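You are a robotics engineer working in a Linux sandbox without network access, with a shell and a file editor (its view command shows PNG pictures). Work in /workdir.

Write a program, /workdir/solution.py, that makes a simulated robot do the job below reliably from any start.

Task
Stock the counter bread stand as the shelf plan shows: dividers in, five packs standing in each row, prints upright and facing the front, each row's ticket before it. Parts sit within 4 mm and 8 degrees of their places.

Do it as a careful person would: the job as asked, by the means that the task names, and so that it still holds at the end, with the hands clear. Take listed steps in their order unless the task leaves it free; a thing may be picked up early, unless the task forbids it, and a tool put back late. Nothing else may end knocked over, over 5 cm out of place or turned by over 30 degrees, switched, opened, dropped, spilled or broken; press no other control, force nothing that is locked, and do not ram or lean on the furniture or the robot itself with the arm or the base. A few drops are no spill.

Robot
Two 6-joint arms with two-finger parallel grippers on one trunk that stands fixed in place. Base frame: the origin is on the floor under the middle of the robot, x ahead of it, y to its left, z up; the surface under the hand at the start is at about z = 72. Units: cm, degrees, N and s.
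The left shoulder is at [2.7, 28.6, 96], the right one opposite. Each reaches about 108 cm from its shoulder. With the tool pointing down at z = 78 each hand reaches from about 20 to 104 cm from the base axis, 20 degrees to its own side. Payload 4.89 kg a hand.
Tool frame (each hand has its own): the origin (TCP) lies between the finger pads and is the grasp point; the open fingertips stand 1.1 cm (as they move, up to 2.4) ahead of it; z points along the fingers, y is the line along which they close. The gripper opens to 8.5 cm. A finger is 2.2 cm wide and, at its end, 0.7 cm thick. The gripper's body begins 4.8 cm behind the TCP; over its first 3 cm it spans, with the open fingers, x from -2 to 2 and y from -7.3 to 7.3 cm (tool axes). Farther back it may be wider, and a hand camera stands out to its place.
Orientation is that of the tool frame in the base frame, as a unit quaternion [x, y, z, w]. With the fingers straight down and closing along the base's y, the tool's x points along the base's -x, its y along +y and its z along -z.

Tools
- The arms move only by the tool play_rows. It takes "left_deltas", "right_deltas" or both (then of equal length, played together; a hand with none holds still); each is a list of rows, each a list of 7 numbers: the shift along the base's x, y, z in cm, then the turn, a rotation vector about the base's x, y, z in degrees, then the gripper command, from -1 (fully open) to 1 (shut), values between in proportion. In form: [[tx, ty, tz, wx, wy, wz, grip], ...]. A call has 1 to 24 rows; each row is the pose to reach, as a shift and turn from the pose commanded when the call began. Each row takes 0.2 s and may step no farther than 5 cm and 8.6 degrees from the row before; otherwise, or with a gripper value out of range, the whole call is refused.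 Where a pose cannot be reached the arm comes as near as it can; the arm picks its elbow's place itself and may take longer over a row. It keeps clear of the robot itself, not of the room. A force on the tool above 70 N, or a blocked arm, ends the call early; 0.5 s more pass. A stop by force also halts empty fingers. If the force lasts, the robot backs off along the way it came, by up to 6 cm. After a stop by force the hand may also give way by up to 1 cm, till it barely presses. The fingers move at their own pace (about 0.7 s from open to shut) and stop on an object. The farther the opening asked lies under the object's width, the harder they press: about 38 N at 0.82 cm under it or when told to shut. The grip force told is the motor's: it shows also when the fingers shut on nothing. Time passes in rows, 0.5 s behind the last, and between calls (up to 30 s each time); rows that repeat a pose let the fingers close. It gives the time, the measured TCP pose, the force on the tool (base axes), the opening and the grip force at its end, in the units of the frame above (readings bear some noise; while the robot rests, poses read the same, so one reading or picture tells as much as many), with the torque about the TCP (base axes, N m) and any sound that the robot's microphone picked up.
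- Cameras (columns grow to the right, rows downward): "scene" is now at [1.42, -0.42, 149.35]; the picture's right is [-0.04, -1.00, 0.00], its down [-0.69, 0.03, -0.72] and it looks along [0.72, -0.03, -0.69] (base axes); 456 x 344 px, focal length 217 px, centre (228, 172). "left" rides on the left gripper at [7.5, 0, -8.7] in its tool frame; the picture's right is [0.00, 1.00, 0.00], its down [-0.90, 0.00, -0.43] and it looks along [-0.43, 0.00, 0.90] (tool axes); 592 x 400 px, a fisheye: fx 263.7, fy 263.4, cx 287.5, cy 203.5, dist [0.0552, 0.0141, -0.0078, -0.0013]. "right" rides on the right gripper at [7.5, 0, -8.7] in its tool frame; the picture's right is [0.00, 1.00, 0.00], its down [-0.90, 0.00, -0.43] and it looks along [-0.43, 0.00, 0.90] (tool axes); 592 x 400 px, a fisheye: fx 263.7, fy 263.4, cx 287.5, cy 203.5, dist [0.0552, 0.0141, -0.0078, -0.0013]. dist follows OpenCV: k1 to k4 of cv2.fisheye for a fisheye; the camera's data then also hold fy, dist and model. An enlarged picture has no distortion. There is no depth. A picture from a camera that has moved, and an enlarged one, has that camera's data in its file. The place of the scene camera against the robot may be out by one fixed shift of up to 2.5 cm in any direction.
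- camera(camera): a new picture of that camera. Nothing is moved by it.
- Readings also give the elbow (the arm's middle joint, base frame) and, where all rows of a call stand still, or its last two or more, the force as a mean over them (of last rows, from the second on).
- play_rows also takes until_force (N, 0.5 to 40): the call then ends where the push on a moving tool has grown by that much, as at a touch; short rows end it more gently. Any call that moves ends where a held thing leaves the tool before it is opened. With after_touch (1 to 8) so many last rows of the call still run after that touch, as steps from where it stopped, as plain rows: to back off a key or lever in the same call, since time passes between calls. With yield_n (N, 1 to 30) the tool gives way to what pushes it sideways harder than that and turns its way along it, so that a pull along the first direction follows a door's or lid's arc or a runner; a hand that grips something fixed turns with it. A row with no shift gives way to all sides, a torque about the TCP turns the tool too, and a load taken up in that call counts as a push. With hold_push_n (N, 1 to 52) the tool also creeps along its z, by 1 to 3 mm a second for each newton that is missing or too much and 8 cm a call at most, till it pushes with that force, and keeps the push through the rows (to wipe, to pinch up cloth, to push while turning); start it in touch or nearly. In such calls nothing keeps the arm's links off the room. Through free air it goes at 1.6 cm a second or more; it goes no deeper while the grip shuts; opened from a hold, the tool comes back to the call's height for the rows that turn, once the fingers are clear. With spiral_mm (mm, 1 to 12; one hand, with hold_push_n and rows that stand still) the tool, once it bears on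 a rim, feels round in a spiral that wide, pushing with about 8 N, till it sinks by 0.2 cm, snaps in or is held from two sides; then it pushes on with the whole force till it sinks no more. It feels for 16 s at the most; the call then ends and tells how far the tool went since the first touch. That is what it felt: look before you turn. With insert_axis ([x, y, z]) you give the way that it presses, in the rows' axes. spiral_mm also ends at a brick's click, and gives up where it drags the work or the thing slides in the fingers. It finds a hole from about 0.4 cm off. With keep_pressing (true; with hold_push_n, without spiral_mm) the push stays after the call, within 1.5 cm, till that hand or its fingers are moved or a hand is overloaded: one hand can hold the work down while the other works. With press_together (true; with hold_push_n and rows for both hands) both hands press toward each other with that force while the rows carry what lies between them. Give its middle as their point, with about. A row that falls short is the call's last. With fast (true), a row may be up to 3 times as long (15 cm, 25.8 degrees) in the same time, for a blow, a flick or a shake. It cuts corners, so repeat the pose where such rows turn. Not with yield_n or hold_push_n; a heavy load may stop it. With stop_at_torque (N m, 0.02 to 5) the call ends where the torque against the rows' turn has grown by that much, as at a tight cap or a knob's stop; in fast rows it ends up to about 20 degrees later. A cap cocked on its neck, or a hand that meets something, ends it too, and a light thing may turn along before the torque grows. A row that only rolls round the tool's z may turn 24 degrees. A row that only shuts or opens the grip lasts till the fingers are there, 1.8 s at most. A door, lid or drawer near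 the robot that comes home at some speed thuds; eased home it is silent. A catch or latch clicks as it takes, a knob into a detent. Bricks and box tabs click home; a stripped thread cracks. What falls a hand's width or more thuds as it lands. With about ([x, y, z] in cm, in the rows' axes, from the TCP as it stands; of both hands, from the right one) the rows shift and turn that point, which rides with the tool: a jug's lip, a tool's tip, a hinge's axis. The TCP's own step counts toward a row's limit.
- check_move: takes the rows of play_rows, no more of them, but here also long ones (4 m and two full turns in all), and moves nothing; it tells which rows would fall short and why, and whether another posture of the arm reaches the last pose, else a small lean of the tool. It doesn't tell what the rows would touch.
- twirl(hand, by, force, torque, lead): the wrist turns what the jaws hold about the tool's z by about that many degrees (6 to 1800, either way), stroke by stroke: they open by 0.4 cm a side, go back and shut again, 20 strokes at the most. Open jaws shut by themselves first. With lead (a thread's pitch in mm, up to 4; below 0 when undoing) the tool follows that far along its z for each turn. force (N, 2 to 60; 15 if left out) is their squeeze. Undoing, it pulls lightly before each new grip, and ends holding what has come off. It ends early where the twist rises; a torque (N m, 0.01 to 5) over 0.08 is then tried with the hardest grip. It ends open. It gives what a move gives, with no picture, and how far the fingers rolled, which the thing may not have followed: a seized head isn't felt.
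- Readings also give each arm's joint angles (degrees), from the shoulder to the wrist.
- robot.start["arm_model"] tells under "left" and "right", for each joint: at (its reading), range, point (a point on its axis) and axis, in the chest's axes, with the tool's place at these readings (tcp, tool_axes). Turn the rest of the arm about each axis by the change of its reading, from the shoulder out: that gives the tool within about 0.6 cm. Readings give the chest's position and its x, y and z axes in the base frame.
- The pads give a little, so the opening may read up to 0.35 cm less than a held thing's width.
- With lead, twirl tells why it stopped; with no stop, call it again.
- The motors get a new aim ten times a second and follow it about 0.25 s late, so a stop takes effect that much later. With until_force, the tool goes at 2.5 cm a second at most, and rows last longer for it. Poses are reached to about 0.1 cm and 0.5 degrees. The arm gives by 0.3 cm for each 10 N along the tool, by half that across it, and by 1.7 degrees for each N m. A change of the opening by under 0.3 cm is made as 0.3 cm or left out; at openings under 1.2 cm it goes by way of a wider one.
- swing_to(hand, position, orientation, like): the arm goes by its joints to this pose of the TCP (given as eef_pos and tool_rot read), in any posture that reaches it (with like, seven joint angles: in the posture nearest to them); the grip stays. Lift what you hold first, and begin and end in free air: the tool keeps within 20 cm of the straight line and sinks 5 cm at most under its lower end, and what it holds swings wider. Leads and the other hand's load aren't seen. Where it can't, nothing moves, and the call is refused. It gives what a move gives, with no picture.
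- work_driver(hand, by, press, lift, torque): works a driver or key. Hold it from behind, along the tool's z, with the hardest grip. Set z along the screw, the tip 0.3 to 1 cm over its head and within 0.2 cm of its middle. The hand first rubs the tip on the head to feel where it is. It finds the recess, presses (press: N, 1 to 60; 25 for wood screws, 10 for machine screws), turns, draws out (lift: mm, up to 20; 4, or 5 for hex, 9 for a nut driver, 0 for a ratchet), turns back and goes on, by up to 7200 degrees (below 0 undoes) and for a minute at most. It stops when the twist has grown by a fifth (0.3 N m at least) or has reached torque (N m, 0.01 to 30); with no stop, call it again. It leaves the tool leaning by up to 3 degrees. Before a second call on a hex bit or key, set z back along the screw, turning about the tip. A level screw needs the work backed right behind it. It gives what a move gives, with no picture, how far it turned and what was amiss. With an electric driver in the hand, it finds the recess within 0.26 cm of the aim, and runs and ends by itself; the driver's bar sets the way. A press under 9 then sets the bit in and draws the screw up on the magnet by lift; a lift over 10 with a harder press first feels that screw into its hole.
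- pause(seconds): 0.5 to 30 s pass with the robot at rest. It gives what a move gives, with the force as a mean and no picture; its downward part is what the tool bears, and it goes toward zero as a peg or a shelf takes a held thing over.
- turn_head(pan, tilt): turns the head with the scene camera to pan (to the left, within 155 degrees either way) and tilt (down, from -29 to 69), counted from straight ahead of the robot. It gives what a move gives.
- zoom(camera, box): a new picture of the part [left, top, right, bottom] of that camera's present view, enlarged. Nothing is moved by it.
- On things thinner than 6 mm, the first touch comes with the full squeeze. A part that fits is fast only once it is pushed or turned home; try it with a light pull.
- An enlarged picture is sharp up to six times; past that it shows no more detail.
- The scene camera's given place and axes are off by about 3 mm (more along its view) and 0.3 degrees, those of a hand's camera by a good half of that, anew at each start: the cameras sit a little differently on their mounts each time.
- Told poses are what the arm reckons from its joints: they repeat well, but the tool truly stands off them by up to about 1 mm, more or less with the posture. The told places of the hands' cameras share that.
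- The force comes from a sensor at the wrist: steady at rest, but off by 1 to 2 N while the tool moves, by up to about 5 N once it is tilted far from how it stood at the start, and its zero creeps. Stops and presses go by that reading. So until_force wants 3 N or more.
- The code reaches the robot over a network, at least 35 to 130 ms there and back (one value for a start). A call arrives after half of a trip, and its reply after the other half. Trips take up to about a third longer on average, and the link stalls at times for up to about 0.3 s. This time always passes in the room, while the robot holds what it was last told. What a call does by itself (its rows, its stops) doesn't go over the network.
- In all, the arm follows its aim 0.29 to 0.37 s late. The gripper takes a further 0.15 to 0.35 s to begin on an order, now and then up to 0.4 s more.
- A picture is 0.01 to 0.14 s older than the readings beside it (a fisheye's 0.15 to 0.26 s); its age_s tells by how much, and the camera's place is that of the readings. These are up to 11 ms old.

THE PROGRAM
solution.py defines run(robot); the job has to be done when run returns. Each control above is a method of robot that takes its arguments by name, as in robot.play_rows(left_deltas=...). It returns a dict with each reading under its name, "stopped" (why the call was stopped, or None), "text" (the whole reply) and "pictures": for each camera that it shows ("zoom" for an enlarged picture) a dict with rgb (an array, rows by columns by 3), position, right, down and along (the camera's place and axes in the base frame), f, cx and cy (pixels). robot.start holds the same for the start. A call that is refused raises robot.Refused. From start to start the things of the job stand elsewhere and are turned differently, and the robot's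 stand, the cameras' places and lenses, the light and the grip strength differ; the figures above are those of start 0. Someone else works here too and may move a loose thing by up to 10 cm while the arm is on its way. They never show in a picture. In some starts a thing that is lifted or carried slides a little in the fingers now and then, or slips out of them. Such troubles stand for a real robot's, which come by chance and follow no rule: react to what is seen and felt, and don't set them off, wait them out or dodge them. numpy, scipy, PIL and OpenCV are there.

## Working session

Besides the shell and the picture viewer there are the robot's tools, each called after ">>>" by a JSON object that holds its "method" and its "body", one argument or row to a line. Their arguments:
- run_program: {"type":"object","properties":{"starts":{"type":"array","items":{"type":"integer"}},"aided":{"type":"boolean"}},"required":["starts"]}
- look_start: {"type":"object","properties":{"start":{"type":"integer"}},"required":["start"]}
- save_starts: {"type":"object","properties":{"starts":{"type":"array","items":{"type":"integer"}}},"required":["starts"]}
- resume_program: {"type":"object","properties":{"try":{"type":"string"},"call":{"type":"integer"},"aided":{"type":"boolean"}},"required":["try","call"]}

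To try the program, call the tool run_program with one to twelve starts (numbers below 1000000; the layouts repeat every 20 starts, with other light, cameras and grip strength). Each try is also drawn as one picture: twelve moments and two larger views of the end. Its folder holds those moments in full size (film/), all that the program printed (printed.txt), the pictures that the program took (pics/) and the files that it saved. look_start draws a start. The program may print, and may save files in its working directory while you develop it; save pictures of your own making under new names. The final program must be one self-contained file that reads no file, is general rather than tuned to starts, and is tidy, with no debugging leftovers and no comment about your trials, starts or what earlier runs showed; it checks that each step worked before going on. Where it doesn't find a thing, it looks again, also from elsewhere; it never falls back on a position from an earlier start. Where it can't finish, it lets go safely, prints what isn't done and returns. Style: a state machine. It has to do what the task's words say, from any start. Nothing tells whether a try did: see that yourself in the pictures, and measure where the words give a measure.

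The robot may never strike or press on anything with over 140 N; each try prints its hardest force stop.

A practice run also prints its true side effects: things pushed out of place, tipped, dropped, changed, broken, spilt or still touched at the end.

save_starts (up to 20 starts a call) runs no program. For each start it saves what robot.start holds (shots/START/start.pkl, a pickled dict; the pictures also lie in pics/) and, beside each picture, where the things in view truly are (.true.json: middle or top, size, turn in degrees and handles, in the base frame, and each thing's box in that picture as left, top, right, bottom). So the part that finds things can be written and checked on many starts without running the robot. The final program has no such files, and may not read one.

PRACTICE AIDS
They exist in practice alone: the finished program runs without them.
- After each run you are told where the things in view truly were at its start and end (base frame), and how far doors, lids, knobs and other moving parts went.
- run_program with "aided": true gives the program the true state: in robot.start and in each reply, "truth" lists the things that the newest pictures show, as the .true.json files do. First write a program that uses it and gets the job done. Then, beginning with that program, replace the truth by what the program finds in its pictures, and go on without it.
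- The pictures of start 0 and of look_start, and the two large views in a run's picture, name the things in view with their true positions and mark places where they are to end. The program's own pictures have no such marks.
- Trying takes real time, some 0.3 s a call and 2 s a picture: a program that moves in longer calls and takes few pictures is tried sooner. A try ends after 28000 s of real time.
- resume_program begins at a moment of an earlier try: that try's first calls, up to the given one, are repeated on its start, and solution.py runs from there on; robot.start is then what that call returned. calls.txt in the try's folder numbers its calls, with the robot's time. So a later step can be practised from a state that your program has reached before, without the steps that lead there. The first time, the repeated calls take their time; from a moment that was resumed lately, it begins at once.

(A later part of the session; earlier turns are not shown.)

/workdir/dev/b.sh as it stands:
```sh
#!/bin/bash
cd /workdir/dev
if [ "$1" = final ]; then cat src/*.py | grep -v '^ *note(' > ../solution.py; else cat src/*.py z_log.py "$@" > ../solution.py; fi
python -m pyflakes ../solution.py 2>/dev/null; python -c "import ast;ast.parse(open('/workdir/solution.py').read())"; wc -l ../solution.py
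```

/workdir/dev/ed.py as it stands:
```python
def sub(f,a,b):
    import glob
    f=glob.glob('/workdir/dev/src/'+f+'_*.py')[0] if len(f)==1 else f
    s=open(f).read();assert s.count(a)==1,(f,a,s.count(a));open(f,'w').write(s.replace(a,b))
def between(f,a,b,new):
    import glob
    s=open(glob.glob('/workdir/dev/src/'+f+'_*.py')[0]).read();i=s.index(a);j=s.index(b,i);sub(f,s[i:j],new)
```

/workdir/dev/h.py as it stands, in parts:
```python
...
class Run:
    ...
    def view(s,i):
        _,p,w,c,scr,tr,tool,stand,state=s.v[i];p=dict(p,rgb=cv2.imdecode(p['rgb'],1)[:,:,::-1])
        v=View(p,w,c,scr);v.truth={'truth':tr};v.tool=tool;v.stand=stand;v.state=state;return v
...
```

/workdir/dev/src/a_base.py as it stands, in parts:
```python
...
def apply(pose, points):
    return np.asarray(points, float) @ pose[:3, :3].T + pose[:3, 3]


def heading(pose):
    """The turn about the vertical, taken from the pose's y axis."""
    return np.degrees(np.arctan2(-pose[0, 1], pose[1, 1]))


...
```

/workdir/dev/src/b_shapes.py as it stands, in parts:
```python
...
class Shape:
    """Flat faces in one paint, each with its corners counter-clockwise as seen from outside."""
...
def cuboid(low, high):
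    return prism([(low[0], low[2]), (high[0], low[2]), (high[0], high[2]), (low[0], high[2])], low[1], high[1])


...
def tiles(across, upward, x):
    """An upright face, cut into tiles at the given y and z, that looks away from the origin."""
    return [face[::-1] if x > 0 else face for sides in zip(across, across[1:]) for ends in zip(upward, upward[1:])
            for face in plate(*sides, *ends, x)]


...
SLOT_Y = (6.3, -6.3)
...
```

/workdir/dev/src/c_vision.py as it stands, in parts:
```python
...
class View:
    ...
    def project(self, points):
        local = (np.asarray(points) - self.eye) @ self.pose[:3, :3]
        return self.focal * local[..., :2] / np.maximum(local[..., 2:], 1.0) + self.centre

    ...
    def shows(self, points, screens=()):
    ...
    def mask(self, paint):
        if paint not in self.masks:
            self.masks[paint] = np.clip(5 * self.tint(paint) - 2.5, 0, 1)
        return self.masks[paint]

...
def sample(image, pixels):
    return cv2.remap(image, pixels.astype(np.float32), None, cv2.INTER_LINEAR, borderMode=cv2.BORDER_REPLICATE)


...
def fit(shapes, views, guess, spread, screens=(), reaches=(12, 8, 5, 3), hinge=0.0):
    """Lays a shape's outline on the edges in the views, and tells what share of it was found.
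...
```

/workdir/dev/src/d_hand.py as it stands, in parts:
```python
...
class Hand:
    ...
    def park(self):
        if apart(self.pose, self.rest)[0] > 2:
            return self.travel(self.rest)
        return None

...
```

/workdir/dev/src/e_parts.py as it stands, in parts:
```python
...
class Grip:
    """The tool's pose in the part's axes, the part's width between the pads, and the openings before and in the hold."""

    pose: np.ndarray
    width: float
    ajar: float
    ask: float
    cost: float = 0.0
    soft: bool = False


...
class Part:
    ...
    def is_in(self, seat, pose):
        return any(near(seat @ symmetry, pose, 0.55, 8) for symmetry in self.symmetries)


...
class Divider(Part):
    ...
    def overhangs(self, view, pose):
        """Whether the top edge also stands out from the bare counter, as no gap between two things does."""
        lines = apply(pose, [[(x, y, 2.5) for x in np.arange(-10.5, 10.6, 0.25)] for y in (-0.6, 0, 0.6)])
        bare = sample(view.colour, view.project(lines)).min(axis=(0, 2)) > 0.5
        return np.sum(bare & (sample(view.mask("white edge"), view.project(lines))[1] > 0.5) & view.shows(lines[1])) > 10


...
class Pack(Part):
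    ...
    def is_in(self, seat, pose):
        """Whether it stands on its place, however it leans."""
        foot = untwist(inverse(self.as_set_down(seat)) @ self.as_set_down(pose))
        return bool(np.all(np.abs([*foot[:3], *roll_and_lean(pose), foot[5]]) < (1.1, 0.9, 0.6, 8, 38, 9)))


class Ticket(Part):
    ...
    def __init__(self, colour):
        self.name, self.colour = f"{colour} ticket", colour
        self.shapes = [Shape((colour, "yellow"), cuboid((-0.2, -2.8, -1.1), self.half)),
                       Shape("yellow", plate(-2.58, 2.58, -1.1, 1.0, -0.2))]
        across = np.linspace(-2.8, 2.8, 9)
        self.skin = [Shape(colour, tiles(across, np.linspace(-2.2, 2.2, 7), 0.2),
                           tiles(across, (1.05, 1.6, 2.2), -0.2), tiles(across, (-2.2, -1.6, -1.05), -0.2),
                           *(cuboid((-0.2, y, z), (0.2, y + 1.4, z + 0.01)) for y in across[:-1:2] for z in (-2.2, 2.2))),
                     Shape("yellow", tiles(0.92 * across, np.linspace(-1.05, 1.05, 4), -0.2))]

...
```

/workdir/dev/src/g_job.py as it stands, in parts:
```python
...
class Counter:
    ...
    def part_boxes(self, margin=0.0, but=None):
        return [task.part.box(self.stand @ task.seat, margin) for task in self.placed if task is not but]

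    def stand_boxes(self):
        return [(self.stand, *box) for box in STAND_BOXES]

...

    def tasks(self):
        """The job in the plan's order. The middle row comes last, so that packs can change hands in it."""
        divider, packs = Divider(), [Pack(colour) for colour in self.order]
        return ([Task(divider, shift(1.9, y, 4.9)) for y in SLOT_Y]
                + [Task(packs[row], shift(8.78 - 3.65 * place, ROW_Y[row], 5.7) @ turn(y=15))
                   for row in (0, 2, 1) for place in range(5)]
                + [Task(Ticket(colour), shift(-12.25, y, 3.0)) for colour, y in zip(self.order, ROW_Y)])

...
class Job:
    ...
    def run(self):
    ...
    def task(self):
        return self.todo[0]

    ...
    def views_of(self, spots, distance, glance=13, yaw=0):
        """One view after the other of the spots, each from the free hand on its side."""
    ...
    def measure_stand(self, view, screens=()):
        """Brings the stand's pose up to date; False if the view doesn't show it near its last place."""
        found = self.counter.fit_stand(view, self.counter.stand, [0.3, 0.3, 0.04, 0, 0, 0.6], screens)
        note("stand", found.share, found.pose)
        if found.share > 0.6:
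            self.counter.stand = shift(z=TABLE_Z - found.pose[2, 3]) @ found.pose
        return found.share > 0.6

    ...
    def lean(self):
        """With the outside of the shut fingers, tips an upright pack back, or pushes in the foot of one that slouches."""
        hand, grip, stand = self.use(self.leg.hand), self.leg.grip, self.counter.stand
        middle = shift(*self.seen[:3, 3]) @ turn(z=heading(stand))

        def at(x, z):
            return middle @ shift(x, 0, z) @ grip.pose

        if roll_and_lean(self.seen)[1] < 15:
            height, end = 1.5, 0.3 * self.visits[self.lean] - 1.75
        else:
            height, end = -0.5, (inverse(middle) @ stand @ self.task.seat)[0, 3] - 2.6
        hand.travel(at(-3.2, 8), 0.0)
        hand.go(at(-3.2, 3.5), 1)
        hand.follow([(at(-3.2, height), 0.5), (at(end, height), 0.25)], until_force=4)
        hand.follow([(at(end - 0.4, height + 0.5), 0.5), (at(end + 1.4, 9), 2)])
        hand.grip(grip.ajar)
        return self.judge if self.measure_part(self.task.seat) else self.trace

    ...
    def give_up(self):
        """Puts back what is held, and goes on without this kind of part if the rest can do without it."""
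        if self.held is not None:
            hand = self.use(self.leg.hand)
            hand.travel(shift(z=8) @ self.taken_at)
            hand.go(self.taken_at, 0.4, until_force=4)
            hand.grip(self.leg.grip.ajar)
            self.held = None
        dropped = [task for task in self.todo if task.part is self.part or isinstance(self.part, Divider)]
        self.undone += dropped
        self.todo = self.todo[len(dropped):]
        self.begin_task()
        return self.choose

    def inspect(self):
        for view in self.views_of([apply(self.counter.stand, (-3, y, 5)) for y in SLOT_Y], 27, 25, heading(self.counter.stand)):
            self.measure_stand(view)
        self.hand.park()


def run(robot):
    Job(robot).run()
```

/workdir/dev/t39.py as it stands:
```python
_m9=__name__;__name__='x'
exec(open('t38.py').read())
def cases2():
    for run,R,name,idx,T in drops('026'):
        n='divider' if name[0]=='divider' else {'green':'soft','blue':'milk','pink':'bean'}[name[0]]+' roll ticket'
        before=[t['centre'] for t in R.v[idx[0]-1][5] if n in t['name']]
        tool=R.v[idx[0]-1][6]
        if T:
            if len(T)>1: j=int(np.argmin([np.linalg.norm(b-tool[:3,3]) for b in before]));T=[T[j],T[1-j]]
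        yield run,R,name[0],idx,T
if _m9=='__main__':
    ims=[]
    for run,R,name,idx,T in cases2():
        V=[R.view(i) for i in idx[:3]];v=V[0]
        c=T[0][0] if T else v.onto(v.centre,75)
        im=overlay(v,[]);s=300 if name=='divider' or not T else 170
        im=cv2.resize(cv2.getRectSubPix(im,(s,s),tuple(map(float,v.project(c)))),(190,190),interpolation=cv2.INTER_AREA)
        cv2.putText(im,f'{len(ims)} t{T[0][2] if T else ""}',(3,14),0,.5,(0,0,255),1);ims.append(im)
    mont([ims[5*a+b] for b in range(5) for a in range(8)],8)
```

```bash
cd /workdir/dev && cat t52.py; for r in 017 018 019 020 022 023 024 025 026 030 031; do ls ../runs | grep -c "^$r"; python t52.py $r 2>/dev/null | cut -c1-150; done
```

```text
import glob,re,sys
for f in sorted(glob.glob('/workdir/runs/0*/res.txt')):
    n=f.split('/')[3]
    if n<sys.argv[1]: continue
    L=open(f).read().split('\n');st='';tg=0
    if any('dropplan' in l for l in L): continue
    for i,l in enumerate(L):
        if l[:1].isalpha():
            st=l
            if l.startswith('grasp'): tg=int(re.search(r'call (\d+)',l)[1])
        if 'left the tool' in l and not st.startswith(('grasp','lean','take')):
            nx=next((x for x in L[i:i+14] if x.startswith('   part')),'')
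            c=int(re.search(r'call (\d+)',l)[1]);c0=int((re.search(r'call (\d+)',st) or [0,0])[1])
            print(n.replace('_start',':'),' '.join(st.split()[:3]),'+%d'%(c-c0),re.search(r'row \d+',l)[0],'z',re.search(r', ([\d.]+)\], \[',l)[1],re.sub(r'\s+',' ',re.sub(r'part \w+ [a-z]*|err.*|roll,lean','',nx)))
1
020:0 carry blue pack +1 row 6 z 80.83  1.0 at [-6.57 46.01 3.58] [ 0. -2.1] yaw 9.5 
020:7 carry green pack +2 row 6 z 90.06 
022:15 X 3.38 3.47/0.9(1.3s) +66 row 1 z 77.72 
022:15 X 3.35 3.43/1.4(1.6s) +78 row 1 z 77.71 
022:15 X 3.42 3.47/1.3(1.4s) +166 row 1 z 77.7 
022:15 X 3.42 3.47/1.3(1.4s) +170 row 1 z 77.74 
022:15 X 3.42 3.47/1.3(1.4s) +174 row 1 z 77.8 
022:15 X 3.38 3.47/2.1(2.0s!) +186 row 1 z 77.66 
022:15 X 3.38 3.47/2.1(2.0s!) +188 row 1 z 77.66 
022:15 X 2.7 3.23/16.0(2.0s) +292 row 1 z 77.65 
023:15 X 3.36 1.6:3.67/0.1 +71 row 1 z 77.85 
023:15 X 3.36 1.6:3.64/0.0 +109 row 1 z 77.78 
023:15 X 3.36 1.6:3.43/2.5 +130 row 1 z 77.78 
024:15 X 3.36 1.7:3.67/0.2 +83 row 1 z 77.73 
024:15 X 3.36 1.7:3.67/0.2 +97 row 1 z 77.6 
024:15 X 3.27 F +191 row 1 z 77.74 
025:21 carry blue pack +1 row 6 z 80.96  1.0 at [-9.19 43.42 3.8 ] [-0. 15.] yaw 12.6 
025:24 carry pink pack +1 row 5 z 80.84  1.0 at [-30.26 4.38 3.67] [-0.1 -0.2] yaw 88.8 
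025:24 carry blue pack +2 row 13 z 90.04  1.0 at [-42.26 20.42 3.63] [-0. 15.7] yaw 85.2 
025:30 carry blue pack +1 row 2 z 78.7  1.0 at [-5.66 44.07 3.69] [-0.1 13.3] yaw 22.0 
025:30 carry blue pack +2 row 4 z 86.15  1.0 at [-5.66 44.07 3.69] [-0.1 13.3] yaw 22.0 
025:30 carry green ticket +2 row 7 z 89.99  1.0 at [ 15.19 -43.31 3. ] [ 0. -0.2] yaw 3.6 
025:33 carry blue pack +2 row 6 z 90.05  1.0 at [10.63 43.14 3.68] [ 0. 15.8] yaw -8.2 
025:39 carry green pack +2 row 5 z 89.93  1.0 at [ 4.17 -28.71 3.67] [-0.4 -2.2] yaw 1.8 
025:39 carry blue pack +1 row 5 z 80.92  1.0 at [ 0.51 43.03 3.79] [-0. 16.6] yaw -0.4 
030:40 carry pink pack +1 row 5 z 80.89  70.43 at [ 3.65 34.78 3.94] [ -9.8 -43.5] yaw 3.2 
030:40 enter blue ticket +1 row 5 z 84.75  10.31 at [-12.39 -6.63 3.47] [ 0.4 176.1] yaw -180.0 
030:43 carry green pack +1 row 5 z 80.82  38.9 at [27.79 -6.2 3.99] [-1.7 -0.9] yaw 104.2 
030:43 carry blue ticket +2 row 5 z 89.61  12.92 at [19.03 27.58 3.23] [ -0.2 174.5] yaw -112.3 
030:44 carry blue ticket +2 row 11 z 90.01  38.78 at [18.6 10.12 0.21] [-1.1 86.5] yaw -179.9 
030:46 carry green pack +1 row 6 z 80.86  42.28 at [-10.49 -27.44 3.74] [-0.8 3.9] yaw -1.5 
030:46 carry pink pack +2 row 5 z 89.92  57.02 at [15.89 31.26 4.05] [-11.3 -39.7] yaw -19.6 
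030:48 carry green pack +1 row 5 z 80.79  37.05 at [-14.05 -29.13 3.82] [-0.6 -0.1] yaw -10.7 
030:51 carry green pack +2 row 6 z 89.91  65.88 at [ 6.89 -29.76 4.19] [-12.3 -45.8] yaw -5.3 
1
020:0 carry blue pack +1 row 6 z 80.83  1.0 at [-6.57 46.01 3.58] [ 0. -2.1] yaw 9.5 
020:7 carry green pack +2 row 6 z 90.06 
022:15 X 3.38 3.47/0.9(1.3s) +66 row 1 z 77.72 
022:15 X 3.35 3.43/1.4(1.6s) +78 row 1 z 77.71 
022:15 X 3.42 3.47/1.3(1.4s) +166 row 1 z 77.7 
022:15 X 3.42 3.47/1.3(1.4s) +170 row 1 z 77.74 
022:15 X 3.42 3.47/1.3(1.4s) +174 row 1 z 77.8 
022:15 X 3.38 3.47/2.1(2.0s!) +186 row 1 z 77.66 
022:15 X 3.38 3.47/2.1(2.0s!) +188 row 1 z 77.66 
022:15 X 2.7 3.23/16.0(2.0s) +292 row 1 z 77.65 
023:15 X 3.36 1.6:3.67/0.1 +71 row 1 z 77.85 
023:15 X 3.36 1.6:3.64/0.0 +109 row 1 z 77.78 
023:15 X 3.36 1.6:3.43/2.5 +130 row 1 z 77.78 
024:15 X 3.36 1.7:3.67/0.2 +83 row 1 z 77.73 
024:15 X 3.36 1.7:3.67/0.2 +97 row 1 z 77.6 
024:15 X 3.27 F +191 row 1 z 77.74 
025:21 carry blue pack +1 row 6 z 80.96  1.0 at [-9.19 43.42 3.8 ] [-0. 15.] yaw 12.6 
025:24 carry pink pack +1 row 5 z 80.84  1.0 at [-30.26 4.38 3.67] [-0.1 -0.2] yaw 88.8 
025:24 carry blue pack +2 row 13 z 90.04  1.0 at [-42.26 20.42 3.63] [-0. 15.7] yaw 85.2 
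025:30 carry blue pack +1 row 2 z 78.7  1.0 at [-5.66 44.07 3.69] [-0.1 13.3] yaw 22.0 
025:30 carry blue pack +2 row 4 z 86.15  1.0 at [-5.66 44.07 3.69] [-0.1 13.3] yaw 22.0 
025:30 carry green ticket +2 row 7 z 89.99  1.0 at [ 15.19 -43.31 3. ] [ 0. -0.2] yaw 3.6 
025:33 carry blue pack +2 row 6 z 90.05  1.0 at [10.63 43.14 3.68] [ 0. 15.8] yaw -8.2 
025:39 carry green pack +2 row 5 z 89.93  1.0 at [ 4.17 -28.71 3.67] [-0.4 -2.2] yaw 1.8 
025:39 carry blue pack +1 row 5 z 80.92  1.0 at [ 0.51 43.03 3.79] [-0. 16.6] yaw -0.4 
030:40 carry pink pack +1 row 5 z 80.89  70.43 at [ 3.65 34.78 3.94] [ -9.8 -43.5] yaw 3.2 
030:40 enter blue ticket +1 row 5 z 84.75  10.31 at [-12.39 -6.63 3.47] [ 0.4 176.1] yaw -180.0 
030:43 carry green pack +1 row 5 z 80.82  38.9 at [27.79 -6.2 3.99] [-1.7 -0.9] yaw 104.2 
030:43 carry blue ticket +2 row 5 z 89.61  12.92 at [19.03 27.58 3.23] [ -0.2 174.5] yaw -112.3 
030:44 carry blue ticket +2 row 11 z 90.01  38.78 at [18.6 10.12 0.21] [-1.1 86.5] yaw -179.9 
030:46 carry green pack +1 row 6 z 80.86  42.28 at [-10.49 -27.44 3.74] [-0.8 3.9] yaw -1.5 
030:46 carry pink pack +2 row 5 z 89.92  57.02 at [15.89 31.26 4.05] [-11.3 -39.7] yaw -19.6 
030:48 carry green pack +1 row 5 z 80.79  37.05 at [-14.05 -29.13 3.82] [-0.6 -0.1] yaw -10.7 
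030:51 carry green pack +2 row 6 z 89.91  65.88 at [ 6.89 -29.76 4.19] [-12.3 -45.8] yaw -5.3 
1
020:0 carry blue pack +1 row 6 z 80.83  1.0 at [-6.57 46.01 3.58] [ 0. -2.1] yaw 9.5 
020:7 carry green pack +2 row 6 z 90.06 
022:15 X 3.38 3.47/0.9(1.3s) +66 row 1 z 77.72 
022:15 X 3.35 3.43/1.4(1.6s) +78 row 1 z 77.71 
022:15 X 3.42 3.47/1.3(1.4s) +166 row 1 z 77.7 
022:15 X 3.42 3.47/1.3(1.4s) +170 row 1 z 77.74 
022:15 X 3.42 3.47/1.3(1.4s) +174 row 1 z 77.8 
022:15 X 3.38 3.47/2.1(2.0s!) +186 row 1 z 77.66 
022:15 X 3.38 3.47/2.1(2.0s!) +188 row 1 z 77.66 
022:15 X 2.7 3.23/16.0(2.0s) +292 row 1 z 77.65 
023:15 X 3.36 1.6:3.67/0.1 +71 row 1 z 77.85 
023:15 X 3.36 1.6:3.64/0.0 +109 row 1 z 77.78 
023:15 X 3.36 1.6:3.43/2.5 +130 row 1 z 77.78 
024:15 X 3.36 1.7:3.67/0.2 +83 row 1 z 77.73 
024:15 X 3.36 1.7:3.67/0.2 +97 row 1 z 77.6 
024:15 X 3.27 F +191 row 1 z 77.74 
025:21 carry blue pack +1 row 6 z 80.96  1.0 at [-9.19 43.42 3.8 ] [-0. 15.] yaw 12.6 
025:24 carry pink pack +1 row 5 z 80.84  1.0 at [-30.26 4.38 3.67] [-0.1 -0.2] yaw 88.8 
025:24 carry blue pack +2 row 13 z 90.04  1.0 at [-42.26 20.42 3.63] [-0. 15.7] yaw 85.2 
025:30 carry blue pack +1 row 2 z 78.7  1.0 at [-5.66 44.07 3.69] [-0.1 13.3] yaw 22.0 
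025:30 carry blue pack +2 row 4 z 86.15  1.0 at [-5.66 44.07 3.69] [-0.1 13.3] yaw 22.0 
025:30 carry green ticket +2 row 7 z 89.99  1.0 at [ 15.19 -43.31 3. ] [ 0. -0.2] yaw 3.6 
025:33 carry blue pack +2 row 6 z 90.05  1.0 at [10.63 43.14 3.68] [ 0. 15.8] yaw -8.2 
025:39 carry green pack +2 row 5 z 89.93  1.0 at [ 4.17 -28.71 3.67] [-0.4 -2.2] yaw 1.8 
025:39 carry blue pack +1 row 5 z 80.92  1.0 at [ 0.51 43.03 3.79] [-0. 16.6] yaw -0.4 
030:40 carry pink pack +1 row 5 z 80.89  70.43 at [ 3.65 34.78 3.94] [ -9.8 -43.5] yaw 3.2 
030:40 enter blue ticket +1 row 5 z 84.75  10.31 at [-12.39 -6.63 3.47] [ 0.4 176.1] yaw -180.0 
030:43 carry green pack +1 row 5 z 80.82  38.9 at [27.79 -6.2 3.99] [-1.7 -0.9] yaw 104.2 
030:43 carry blue ticket +2 row 5 z 89.61  12.92 at [19.03 27.58 3.23] [ -0.2 174.5] yaw -112.3 
030:44 carry blue ticket +2 row 11 z 90.01  38.78 at [18.6 10.12 0.21] [-1.1 86.5] yaw -179.9 
030:46 carry green pack +1 row 6 z 80.86  42.28 at [-10.49 -27.44 3.74] [-0.8 3.9] yaw -1.5 
030:46 carry pink pack +2 row 5 z 89.92  57.02 at [15.89 31.26 4.05] [-11.3 -39.7] yaw -19.6 
030:48 carry green pack +1 row 5 z 80.79  37.05 at [-14.05 -29.13 3.82] [-0.6 -0.1] yaw -10.7 
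030:51 carry green pack +2 row 6 z 89.91  65.88 at [ 6.89 -29.76 4.19] [-12.3 -45.8] yaw -5.3 
12
020:0 carry blue pack +1 row 6 z 80.83  1.0 at [-6.57 46.01 3.58] [ 0. -2.1] yaw 9.5 
020:7 carry green pack +2 row 6 z 90.06 
022:15 X 3.38 3.47/0.9(1.3s) +66 row 1 z 77.72 
022:15 X 3.35 3.43/1.4(1.6s) +78 row 1 z 77.71 
022:15 X 3.42 3.47/1.3(1.4s) +166 row 1 z 77.7 
022:15 X 3.42 3.47/1.3(1.4s) +170 row 1 z 77.74 
022:15 X 3.42 3.47/1.3(1.4s) +174 row 1 z 77.8 
022:15 X 3.38 3.47/2.1(2.0s!) +186 row 1 z 77.66 
022:15 X 3.38 3.47/2.1(2.0s!) +188 row 1 z 77.66 
022:15 X 2.7 3.23/16.0(2.0s) +292 row 1 z 77.65 
023:15 X 3.36 1.6:3.67/0.1 +71 row 1 z 77.85 
023:15 X 3.36 1.6:3.64/0.0 +109 row 1 z 77.78 
023:15 X 3.36 1.6:3.43/2.5 +130 row 1 z 77.78 
024:15 X 3.36 1.7:3.67/0.2 +83 row 1 z 77.73 
024:15 X 3.36 1.7:3.67/0.2 +97 row 1 z 77.6 
024:15 X 3.27 F +191 row 1 z 77.74 
025:21 carry blue pack +1 row 6 z 80.96  1.0 at [-9.19 43.42 3.8 ] [-0. 15.] yaw 12.6 
025:24 carry pink pack +1 row 5 z 80.84  1.0 at [-30.26 4.38 3.67] [-0.1 -0.2] yaw 88.8 
025:24 carry blue pack +2 row 13 z 90.04  1.0 at [-42.26 20.42 3.63] [-0. 15.7] yaw 85.2 
025:30 carry blue pack +1 row 2 z 78.7  1.0 at [-5.66 44.07 3.69] [-0.1 13.3] yaw 22.0 
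025:30 carry blue pack +2 row 4 z 86.15  1.0 at [-5.66 44.07 3.69] [-0.1 13.3] yaw 22.0 
025:30 carry green ticket +2 row 7 z 89.99  1.0 at [ 15.19 -43.31 3. ] [ 0. -0.2] yaw 3.6 
025:33 carry blue pack +2 row 6 z 90.05  1.0 at [10.63 43.14 3.68] [ 0. 15.8] yaw -8.2 
025:39 carry green pack +2 row 5 z 89.93  1.0 at [ 4.17 -28.71 3.67] [-0.4 -2.2] yaw 1.8 
025:39 carry blue pack +1 row 5 z 80.92  1.0 at [ 0.51 43.03 3.79] [-0. 16.6] yaw -0.4 
030:40 carry pink pack +1 row 5 z 80.89  70.43 at [ 3.65 34.78 3.94] [ -9.8 -43.5] yaw 3.2 
030:40 enter blue ticket +1 row 5 z 84.75  10.31 at [-12.39 -6.63 3.47] [ 0.4 176.1] yaw -180.0 
030:43 carry green pack +1 row 5 z 80.82  38.9 at [27.79 -6.2 3.99] [-1.7 -0.9] yaw 104.2 
030:43 carry blue ticket +2 row 5 z 89.61  12.92 at [19.03 27.58 3.23] [ -0.2 174.5] yaw -112.3 
030:44 carry blue ticket +2 row 11 z 90.01  38.78 at [18.6 10.12 0.21] [-1.1 86.5] yaw -179.9 
030:46 carry green pack +1 row 6 z 80.86  42.28 at [-10.49 -27.44 3.74] [-0.8 3.9] yaw -1.5 
030:46 carry pink pack +2 row 5 z 89.92  57.02 at [15.89 31.26 4.05] [-11.3 -39.7] yaw -19.6 
030:48 carry green pack +1 row 5 z 80.79  37.05 at [-14.05 -29.13 3.82] [-0.6 -0.1] yaw -10.7 
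030:51 carry green pack +2 row 6 z 89.91  65.88 at [ 6.89 -29.76 4.19] [-12.3 -45.8] yaw -5.3 
1
022:15 X 3.38 3.47/0.9(1.3s) +66 row 1 z 77.72 
022:15 X 3.35 3.43/1.4(1.6s) +78 row 1 z 77.71 
022:15 X 3.42 3.47/1.3(1.4s) +166 row 1 z 77.7 
022:15 X 3.42 3.47/1.3(1.4s) +170 row 1 z 77.74 
022:15 X 3.42 3.47/1.3(1.4s) +174 row 1 z 77.8 
022:15 X 3.38 3.47/2.1(2.0s!) +186 row 1 z 77.66 
022:15 X 3.38 3.47/2.1(2.0s!) +188 row 1 z 77.66 
022:15 X 2.7 3.23/16.0(2.0s) +292 row 1 z 77.65 
023:15 X 3.36 1.6:3.67/0.1 +71 row 1 z 77.85 
023:15 X 3.36 1.6:3.64/0.0 +109 row 1 z 77.78 
023:15 X 3.36 1.6:3.43/2.5 +130 row 1 z 77.78 
024:15 X 3.36 1.7:3.67/0.2 +83 row 1 z 77.73 
024:15 X 3.36 1.7:3.67/0.2 +97 row 1 z 77.6 
024:15 X 3.27 F +191 row 1 z 77.74 
025:21 carry blue pack +1 row 6 z 80.96  1.0 at [-9.19 43.42 3.8 ] [-0. 15.] yaw 12.6 
025:24 carry pink pack +1 row 5 z 80.84  1.0 at [-30.26 4.38 3.67] [-0.1 -0.2] yaw 88.8 
025:24 carry blue pack +2 row 13 z 90.04  1.0 at [-42.26 20.42 3.63] [-0. 15.7] yaw 85.2 
025:30 carry blue pack +1 row 2 z 78.7  1.0 at [-5.66 44.07 3.69] [-0.1 13.3] yaw 22.0 
025:30 carry blue pack +2 row 4 z 86.15  1.0 at [-5.66 44.07 3.69] [-0.1 13.3] yaw 22.0 
025:30 carry green ticket +2 row 7 z 89.99  1.0 at [ 15.19 -43.31 3. ] [ 0. -0.2] yaw 3.6 
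025:33 carry blue pack +2 row 6 z 90.05  1.0 at [10.63 43.14 3.68] [ 0. 15.8] yaw -8.2 
025:39 carry green pack +2 row 5 z 89.93  1.0 at [ 4.17 -28.71 3.67] [-0.4 -2.2] yaw 1.8 
025:39 carry blue pack +1 row 5 z 80.92  1.0 at [ 0.51 43.03 3.79] [-0. 16.6] yaw -0.4 
030:40 carry pink pack +1 row 5 z 80.89  70.43 at [ 3.65 34.78 3.94] [ -9.8 -43.5] yaw 3.2 
030:40 enter blue ticket +1 row 5 z 84.75  10.31 at [-12.39 -6.63 3.47] [ 0.4 176.1] yaw -180.0 
030:43 carry green pack +1 row 5 z 80.82  38.9 at [27.79 -6.2 3.99] [-1.7 -0.9] yaw 104.2 
030:43 carry blue ticket +2 row 5 z 89.61  12.92 at [19.03 27.58 3.23] [ -0.2 174.5] yaw -112.3 
030:44 carry blue ticket +2 row 11 z 90.01  38.78 at [18.6 10.12 0.21] [-1.1 86.5] yaw -179.9 
030:46 carry green pack +1 row 6 z 80.86  42.28 at [-10.49 -27.44 3.74] [-0.8 3.9] yaw -1.5 
030:46 carry pink pack +2 row 5 z 89.92  57.02 at [15.89 31.26 4.05] [-11.3 -39.7] yaw -19.6 
030:48 carry green pack +1 row 5 z 80.79  37.05 at [-14.05 -29.13 3.82] [-0.6 -0.1] yaw -10.7 
030:51 carry green pack +2 row 6 z 89.91  65.88 at [ 6.89 -29.76 4.19] [-12.3 -45.8] yaw -5.3 
1
023:15 X 3.36 1.6:3.67/0.1 +71 row 1 z 77.85 
023:15 X 3.36 1.6:3.64/0.0 +109 row 1 z 77.78 
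023:15 X 3.36 1.6:3.43/2.5 +130 row 1 z 77.78 
024:15 X 3.36 1.7:3.67/0.2 +83 row 1 z 77.73 
024:15 X 3.36 1.7:3.67/0.2 +97 row 1 z 77.6 
024:15 X 3.27 F +191 row 1 z 77.74 
025:21 carry blue pack +1 row 6 z 80.96  1.0 at [-9.19 43.42 3.8 ] [-0. 15.] yaw 12.6 
025:24 carry pink pack +1 row 5 z 80.84  1.0 at [-30.26 4.38 3.67] [-0.1 -0.2] yaw 88.8 
025:24 carry blue pack +2 row 13 z 90.04  1.0 at [-42.26 20.42 3.63] [-0. 15.7] yaw 85.2 
025:30 carry blue pack +1 row 2 z 78.7  1.0 at [-5.66 44.07 3.69] [-0.1 13.3] yaw 22.0 
025:30 carry blue pack +2 row 4 z 86.15  1.0 at [-5.66 44.07 3.69] [-0.1 13.3] yaw 22.0 
025:30 carry green ticket +2 row 7 z 89.99  1.0 at [ 15.19 -43.31 3. ] [ 0. -0.2] yaw 3.6 
025:33 carry blue pack +2 row 6 z 90.05  1.0 at [10.63 43.14 3.68] [ 0. 15.8] yaw -8.2 
025:39 carry green pack +2 row 5 z 89.93  1.0 at [ 4.17 -28.71 3.67] [-0.4 -2.2] yaw 1.8 
025:39 carry blue pack +1 row 5 z 80.92  1.0 at [ 0.51 43.03 3.79] [-0. 16.6] yaw -0.4 
030:40 carry pink pack +1 row 5 z 80.89  70.43 at [ 3.65 34.78 3.94] [ -9.8 -43.5] yaw 3.2 
030:40 enter blue ticket +1 row 5 z 84.75  10.31 at [-12.39 -6.63 3.47] [ 0.4 176.1] yaw -180.0 
030:43 carry green pack +1 row 5 z 80.82  38.9 at [27.79 -6.2 3.99] [-1.7 -0.9] yaw 104.2 
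030:43 carry blue ticket +2 row 5 z 89.61  12.92 at [19.03 27.58 3.23] [ -0.2 174.5] yaw -112.3 
030:44 carry blue ticket +2 row 11 z 90.01  38.78 at [18.6 10.12 0.21] [-1.1 86.5] yaw -179.9 
030:46 carry green pack +1 row 6 z 80.86  42.28 at [-10.49 -27.44 3.74] [-0.8 3.9] yaw -1.5 
030:46 carry pink pack +2 row 5 z 89.92  57.02 at [15.89 31.26 4.05] [-11.3 -39.7] yaw -19.6 
030:48 carry green pack +1 row 5 z 80.79  37.05 at [-14.05 -29.13 3.82] [-0.6 -0.1] yaw -10.7 
030:51 carry green pack +2 row 6 z 89.91  65.88 at [ 6.89 -29.76 4.19] [-12.3 -45.8] yaw -5.3 
1
024:15 X 3.36 1.7:3.67/0.2 +83 row 1 z 77.73 
024:15 X 3.36 1.7:3.67/0.2 +97 row 1 z 77.6 
024:15 X 3.27 F +191 row 1 z 77.74 
025:21 carry blue pack +1 row 6 z 80.96  1.0 at [-9.19 43.42 3.8 ] [-0. 15.] yaw 12.6 
025:24 carry pink pack +1 row 5 z 80.84  1.0 at [-30.26 4.38 3.67] [-0.1 -0.2] yaw 88.8 
025:24 carry blue pack +2 row 13 z 90.04  1.0 at [-42.26 20.42 3.63] [-0. 15.7] yaw 85.2 
025:30 carry blue pack +1 row 2 z 78.7  1.0 at [-5.66 44.07 3.69] [-0.1 13.3] yaw 22.0 
025:30 carry blue pack +2 row 4 z 86.15  1.0 at [-5.66 44.07 3.69] [-0.1 13.3] yaw 22.0 
025:30 carry green ticket +2 row 7 z 89.99  1.0 at [ 15.19 -43.31 3. ] [ 0. -0.2] yaw 3.6 
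025:33 carry blue pack +2 row 6 z 90.05  1.0 at [10.63 43.14 3.68] [ 0. 15.8] yaw -8.2 
025:39 carry green pack +2 row 5 z 89.93  1.0 at [ 4.17 -28.71 3.67] [-0.4 -2.2] yaw 1.8 
025:39 carry blue pack +1 row 5 z 80.92  1.0 at [ 0.51 43.03 3.79] [-0. 16.6] yaw -0.4 
030:40 carry pink pack +1 row 5 z 80.89  70.43 at [ 3.65 34.78 3.94] [ -9.8 -43.5] yaw 3.2 
030:40 enter blue ticket +1 row 5 z 84.75  10.31 at [-12.39 -6.63 3.47] [ 0.4 176.1] yaw -180.0 
030:43 carry green pack +1 row 5 z 80.82  38.9 at [27.79 -6.2 3.99] [-1.7 -0.9] yaw 104.2 
030:43 carry blue ticket +2 row 5 z 89.61  12.92 at [19.03 27.58 3.23] [ -0.2 174.5] yaw -112.3 
030:44 carry blue ticket +2 row 11 z 90.01  38.78 at [18.6 10.12 0.21] [-1.1 86.5] yaw -179.9 
030:46 carry green pack +1 row 6 z 80.86  42.28 at [-10.49 -27.44 3.74] [-0.8 3.9] yaw -1.5 
030:46 carry pink pack +2 row 5 z 89.92  57.02 at [15.89 31.26 4.05] [-11.3 -39.7] yaw -19.6 
030:48 carry green pack +1 row 5 z 80.79  37.05 at [-14.05 -29.13 3.82] [-0.6 -0.1] yaw -10.7 
030:51 carry green pack +2 row 6 z 89.91  65.88 at [ 6.89 -29.76 4.19] [-12.3 -45.8] yaw -5.3 
10
025:21 carry blue pack +1 row 6 z 80.96  1.0 at [-9.19 43.42 3.8 ] [-0. 15.] yaw 12.6 
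025:24 carry pink pack +1 row 5 z 80.84  1.0 at [-30.26 4.38 3.67] [-0.1 -0.2] yaw 88.8 
025:24 carry blue pack +2 row 13 z 90.04  1.0 at [-42.26 20.42 3.63] [-0. 15.7] yaw 85.2 
025:30 carry blue pack +1 row 2 z 78.7  1.0 at [-5.66 44.07 3.69] [-0.1 13.3] yaw 22.0 
025:30 carry blue pack +2 row 4 z 86.15  1.0 at [-5.66 44.07 3.69] [-0.1 13.3] yaw 22.0 
025:30 carry green ticket +2 row 7 z 89.99  1.0 at [ 15.19 -43.31 3. ] [ 0. -0.2] yaw 3.6 
025:33 carry blue pack +2 row 6 z 90.05  1.0 at [10.63 43.14 3.68] [ 0. 15.8] yaw -8.2 
025:39 carry green pack +2 row 5 z 89.93  1.0 at [ 4.17 -28.71 3.67] [-0.4 -2.2] yaw 1.8 
025:39 carry blue pack +1 row 5 z 80.92  1.0 at [ 0.51 43.03 3.79] [-0. 16.6] yaw -0.4 
030:40 carry pink pack +1 row 5 z 80.89  70.43 at [ 3.65 34.78 3.94] [ -9.8 -43.5] yaw 3.2 
030:40 enter blue ticket +1 row 5 z 84.75  10.31 at [-12.39 -6.63 3.47] [ 0.4 176.1] yaw -180.0 
030:43 carry green pack +1 row 5 z 80.82  38.9 at [27.79 -6.2 3.99] [-1.7 -0.9] yaw 104.2 
030:43 carry blue ticket +2 row 5 z 89.61  12.92 at [19.03 27.58 3.23] [ -0.2 174.5] yaw -112.3 
030:44 carry blue ticket +2 row 11 z 90.01  38.78 at [18.6 10.12 0.21] [-1.1 86.5] yaw -179.9 
030:46 carry green pack +1 row 6 z 80.86  42.28 at [-10.49 -27.44 3.74] [-0.8 3.9] yaw -1.5 
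030:46 carry pink pack +2 row 5 z 89.92  57.02 at [15.89 31.26 4.05] [-11.3 -39.7] yaw -19.6 
030:48 carry green pack +1 row 5 z 80.79  37.05 at [-14.05 -29.13 3.82] [-0.6 -0.1] yaw -10.7 
030:51 carry green pack +2 row 6 z 89.91  65.88 at [ 6.89 -29.76 4.19] [-12.3 -45.8] yaw -5.3 
8
030:40 carry pink pack +1 row 5 z 80.89  70.43 at [ 3.65 34.78 3.94] [ -9.8 -43.5] yaw 3.2 
030:40 enter blue ticket +1 row 5 z 84.75  10.31 at [-12.39 -6.63 3.47] [ 0.4 176.1] yaw -180.0 
030:43 carry green pack +1 row 5 z 80.82  38.9 at [27.79 -6.2 3.99] [-1.7 -0.9] yaw 104.2 
030:43 carry blue ticket +2 row 5 z 89.61  12.92 at [19.03 27.58 3.23] [ -0.2 174.5] yaw -112.3 
030:44 carry blue ticket +2 row 11 z 90.01  38.78 at [18.6 10.12 0.21] [-1.1 86.5] yaw -179.9 
030:46 carry green pack +1 row 6 z 80.86  42.28 at [-10.49 -27.44 3.74] [-0.8 3.9] yaw -1.5 
030:46 carry pink pack +2 row 5 z 89.92  57.02 at [15.89 31.26 4.05] [-11.3 -39.7] yaw -19.6 
030:48 carry green pack +1 row 5 z 80.79  37.05 at [-14.05 -29.13 3.82] [-0.6 -0.1] yaw -10.7 
030:51 carry green pack +2 row 6 z 89.91  65.88 at [ 6.89 -29.76 4.19] [-12.3 -45.8] yaw -5.3 
12
030:40 carry pink pack +1 row 5 z 80.89  70.43 at [ 3.65 34.78 3.94] [ -9.8 -43.5] yaw 3.2 
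030:40 enter blue ticket +1 row 5 z 84.75  10.31 at [-12.39 -6.63 3.47] [ 0.4 176.1] yaw -180.0 
030:43 carry green pack +1 row 5 z 80.82  38.9 at [27.79 -6.2 3.99] [-1.7 -0.9] yaw 104.2 
030:43 carry blue ticket +2 row 5 z 89.61  12.92 at [19.03 27.58 3.23] [ -0.2 174.5] yaw -112.3 
030:44 carry blue ticket +2 row 11 z 90.01  38.78 at [18.6 10.12 0.21] [-1.1 86.5] yaw -179.9 
030:46 carry green pack +1 row 6 z 80.86  42.28 at [-10.49 -27.44 3.74] [-0.8 3.9] yaw -1.5 
030:46 carry pink pack +2 row 5 z 89.92  57.02 at [15.89 31.26 4.05] [-11.3 -39.7] yaw -19.6 
030:48 carry green pack +1 row 5 z 80.79  37.05 at [-14.05 -29.13 3.82] [-0.6 -0.1] yaw -10.7 
030:51 carry green pack +2 row 6 z 89.91  65.88 at [ 6.89 -29.76 4.19] [-12.3 -45.8] yaw -5.3 
3
```

```bash
cd /workdir/dev && cat t42.py; ls ../runs | sed 's/_start/ /' | awk '{a[$1]=a[$1]" "$2} END{for(k in a)print k,a[k]}' | sort
```

```text
_m2=__name__;__name__='x'
exec(open('t39.py').read())
xs=np.linspace(-10.85,10.85,15);zs=np.linspace(-2.5,2.5,6)
def ftile(x0,x1,z0,z1): return cuboid((x0,-.15,z0),(x1,.15,z1))[:2]
FACES=[f for a,b in zip(xs[::2],xs[2::2]) for c,d in ((-2.5,-1),(-1,1),(1,2.5)) for f in ftile(a,b,c,d)]
RIM=[ftile(x-.5,x+.5,z-.5,z+.5)[0]*[1,0,1] for x,z in [(x,z) for x in np.linspace(-10.3,10.3,20) for z in(-2.5,2.5)]+[(x,z) for x in(-10.85,10.85) for z in np.linspace(-2,2,10)]]
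SK=[Shape('plastic',FACES),Shape('rim',RIM)]
A=float(os.environ.get('A',.012));B=float(os.environ.get('B',2));CC=float(os.environ.get('CC',.2))
def evidence(view,skin,known):
    tones=np.log(view.colour+0.05)@np.array([[1,0,0],[-1,1,1],[0,-1,0]],np.float32)
    grid=np.stack(np.meshgrid(*(np.arange(2,size,4) for size in view.size)),axis=-1)
    shown=view.shows(view.onto(grid,TABLE_Z+3).reshape(-1,3)).reshape(grid.shape[:2]);shown=cv2.resize(shown.astype(np.float32),view.size.tolist())
    white=np.exp(-.5*np.sum(((tones-(0,0,.2))/(.08,.08,.5))**2,2)).astype(np.float32)
    pl=np.log(.2+.8*white)+CC
    e=cv2.morphologyEx(cv2.GaussianBlur(tones[...,2],(0,0),.7),cv2.MORPH_GRADIENT,np.ones((3,3)))/2
    rim=np.clip(e/A,0,B+1)*cv2.dilate(white,np.ones((5,5)))-1
    taken=sum((view.cover(Shape('x',cuboid(-Divider.half,Divider.half)),p) for p in known),np.zeros(shown.shape));most=np.where(cv2.dilate(taken,np.ones((15,15)))>0,0,3.5)
    return [(shown*np.minimum(m,most)).astype(np.float32) for m in(pl,rim)]
def likeness(skin,views,odds,poses):
    total=np.zeros(len(poses))
    for view,maps in zip(views,odds):
        local=(inverse(view.pose)[:3]@poses).astype(np.float32);sight=-np.einsum("nij,ni->nj",local[...,:3],unit(local[...,3]))
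        for shape,image in zip(skin,maps):
            points=local[...,:3]@shape.middles.T.astype(np.float32)+local[...,3:]
            pixels=view.focal*(points[:,:2]/points[:,2:]).transpose(0,2,1)+view.centre
            seen=sight@shape.areas.T if shape.paint!='rim' else .6
            total+=np.sum(sample(image,pixels)*np.maximum(seen,0),axis=1)
    return total/len(views)
if _m2=='__main__':
  ims=[]
  for k,(run,R,name,idx,T) in enumerate(cases2()):
    if name!='divider': continue
    V=[R.view(i) for i in idx[:3]];c=np.array(T[0][0])
    fs=[]
    for j in range(3): fs.append(locate(SK,V,strewn(c+[3,-3,0],12),[f.pose for f in fs]))
    def d(f):
        t=min(T,key=lambda t:np.linalg.norm(f.pose[:3,3]-t[0]));P=f.pose
        return '%.0f %s t%.0f/%d'%(f.share,((P[:3,3]-t[0])@P[:3,:3]).round(1),np.degrees(np.arccos(abs(P[2,2]))),t[2])
    print(k,*map(d,fs),sep=' | ',flush=True)
    v=V[0];im=cv2.resize(cv2.getRectSubPix(overlay(v,[(Shape('dark',cuboid(-Divider.half,Divider.half)),f.pose) for f in fs[:2]],reach=1),(340,340),tuple(map(float,v.project(c)))),(240,240),interpolation=cv2.INTER_AREA);ims.append(im)
  mont(ims,4)
002  1
003  7
004  12
005  12
006  12
007  12
008  7
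009  1 10 11 3 4 8
010  12 7
011  12 7
012  12 7
013  1 12 7 8
014  12
015  1 12 7 8
016  7
017  7
018  12
019  8
020  0 13 14 15 17 2 3 4 5 6 7 9
021  10 11 13 16 18 19 3 4
022  15
023  15
024  15
025  20 21 23 24 30 31 33 36 38 39
026  12 14 2 5 6 7 8 9
027  11 13 19 5
028  11 13 19 5
029  11 13 19 5
030  40 41 42 43 44 45 46 47 48 49 50 51
031  40 43 51
032  11 13 19 5
```

```bash
cd /workdir/dev && cat ed.py && cp -r src bak/src032 && cat > /tmp/e.py <<'E'
from ed import sub, between
sub('g','''        for view in self.views_of([apply(self.counter.stand, (-3, y, 5)) for y in SLOT_Y], 27, 25, heading(self.counter.stand)):
            self.measure_stand(view)
        self.hand.park()
''','''        """Takes a last look, in case a pack was disturbed after it had been placed."""
        counter = self.counter
        spots = [apply(counter.stand, (-3, y, 5)) for y in SLOT_Y] if counter.placed else []
        views = list(self.views_of(spots, 27, 25, heading(counter.stand))) if spots else []
        if views and self.measure_stand(views[-1]):
            self.undone += [task for task in counter.placed if counter.disturbed(task, views)]
        self.hand.park()
''')
sub('g','''    def tasks(self):
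''','''    def disturbed(self, task, views):
        part, seat = task.part, self.stand @ task.seat
        found = fit(part.shapes, views, seat, part.play_in_seat, self.stand_boxes() + self.part_boxes(-0.3, task))
        return isinstance(part, Pack) and (found.share < part.least_share / 2 or not part.is_in(seat, found.pose))

    def tasks(self):
''')
E
PYTHONPATH=. python /tmp/e.py; ./b.sh final; awk 'length>120{print FILENAME": "FNR": "length}' src/*.py; grep -n "note(" src/*.py | wc -l
```

```text
def sub(f,a,b):
    import glob
    f=glob.glob('/workdir/dev/src/'+f+'_*.py')[0] if len(f)==1 else f
    s=open(f).read();assert s.count(a)==1,(f,a,s.count(a));open(f,'w').write(s.replace(a,b))
def between(f,a,b,new):
    import glob
    s=open(glob.glob('/workdir/dev/src/'+f+'_*.py')[0]).read();i=s.index(a);j=s.index(b,i);sub(f,s[i:j],new)
1767 ../solution.py
src/e_parts.py: 5: 121
src/e_parts.py: 121: 121
src/e_parts.py: 222: 122
src/g_job.py: 455: 163
src/g_job.py: 624: 122
14
```

```bash
cd /workdir/dev && cat > /tmp/e.py <<'E'
from ed import sub, between
between('g','''        """Takes a last look''','''def run(robot)''','''        """Takes a last look, in case a pack was disturbed after it had been placed."""
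        counter = self.counter
        packs = [task for task in counter.placed if isinstance(task.part, Pack)]
        if packs:
            spots = [apply(counter.stand, (-3, y, 5)) for y in SLOT_Y]
            views = list(self.views_of(spots, 27, 25, heading(counter.stand)))
            if views and self.measure_stand(views[-1]):
                self.undone += [task for task in packs if not counter.shows_seated(task, views)]
        self.hand.park()


''')
between('g','    def disturbed(','    def tasks(','''    def shows_seated(self, task, views):
        part, seat = task.part, self.stand @ task.seat
        found = fit(part.shapes, views, seat, part.play_in_seat, self.stand_boxes() + self.part_boxes(-0.3, task))
        return found.share > part.least_share / 2 and part.is_in(seat, found.pose)

''')
sub('g','"""With the outside of the shut fingers, tips an upright pack back, or pushes in the foot of one that slouches."""','"""With the shut fingers, tips an upright pack back, or pushes in the foot of one that slouches."""')
sub('e','''"""The tool's pose in the part's axes, the part's width between the pads, and the openings before and in the hold."""''','''"""The tool's pose in the part's axes, the part's width there, and the openings before and in the hold."""''')
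sub('e','''        return np.sum(bare & (sample(view.mask("white edge"), view.project(lines))[1] > 0.5) & view.shows(lines[1])) > 10
''','''        gleaming = sample(view.mask("white edge"), view.project(lines))[1] > 0.5
        return np.sum(bare & gleaming & view.shows(lines[1])) > 10
''')
sub('e','''        self.skin = [Shape(colour, tiles(across, np.linspace(-2.2, 2.2, 7), 0.2),
                           tiles(across, (1.05, 1.6, 2.2), -0.2), tiles(across, (-2.2, -1.6, -1.05), -0.2),
                           *(cuboid((-0.2, y, z), (0.2, y + 1.4, z + 0.01)) for y in across[:-1:2] for z in (-2.2, 2.2))),
''','''        edges = [cuboid((-0.2, y, z), (0.2, y + 1.4, z + 0.01)) for y in across[:-1:2] for z in (-2.2, 2.2)]
        self.skin = [Shape(colour, *edges, tiles(across, np.linspace(-2.2, 2.2, 7), 0.2),
                           tiles(across, (1.05, 1.6, 2.2), -0.2), tiles(across, (-2.2, -1.6, -1.05), -0.2)),
''')
sub('g','''        dropped = [task for task in self.todo if task.part is self.part or isinstance(self.part, Divider)]
''','''        dropped = [task for task in self.todo if task.part is self.part or isinstance(self.part, Divider)]
''')
E
PYTHONPATH=. python /tmp/e.py; ./b.sh; awk 'length>120{print FILENAME": "FNR": "length}' src/*.py
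```

```text
1859 ../solution.py
src/g_job.py: 455: 163
```

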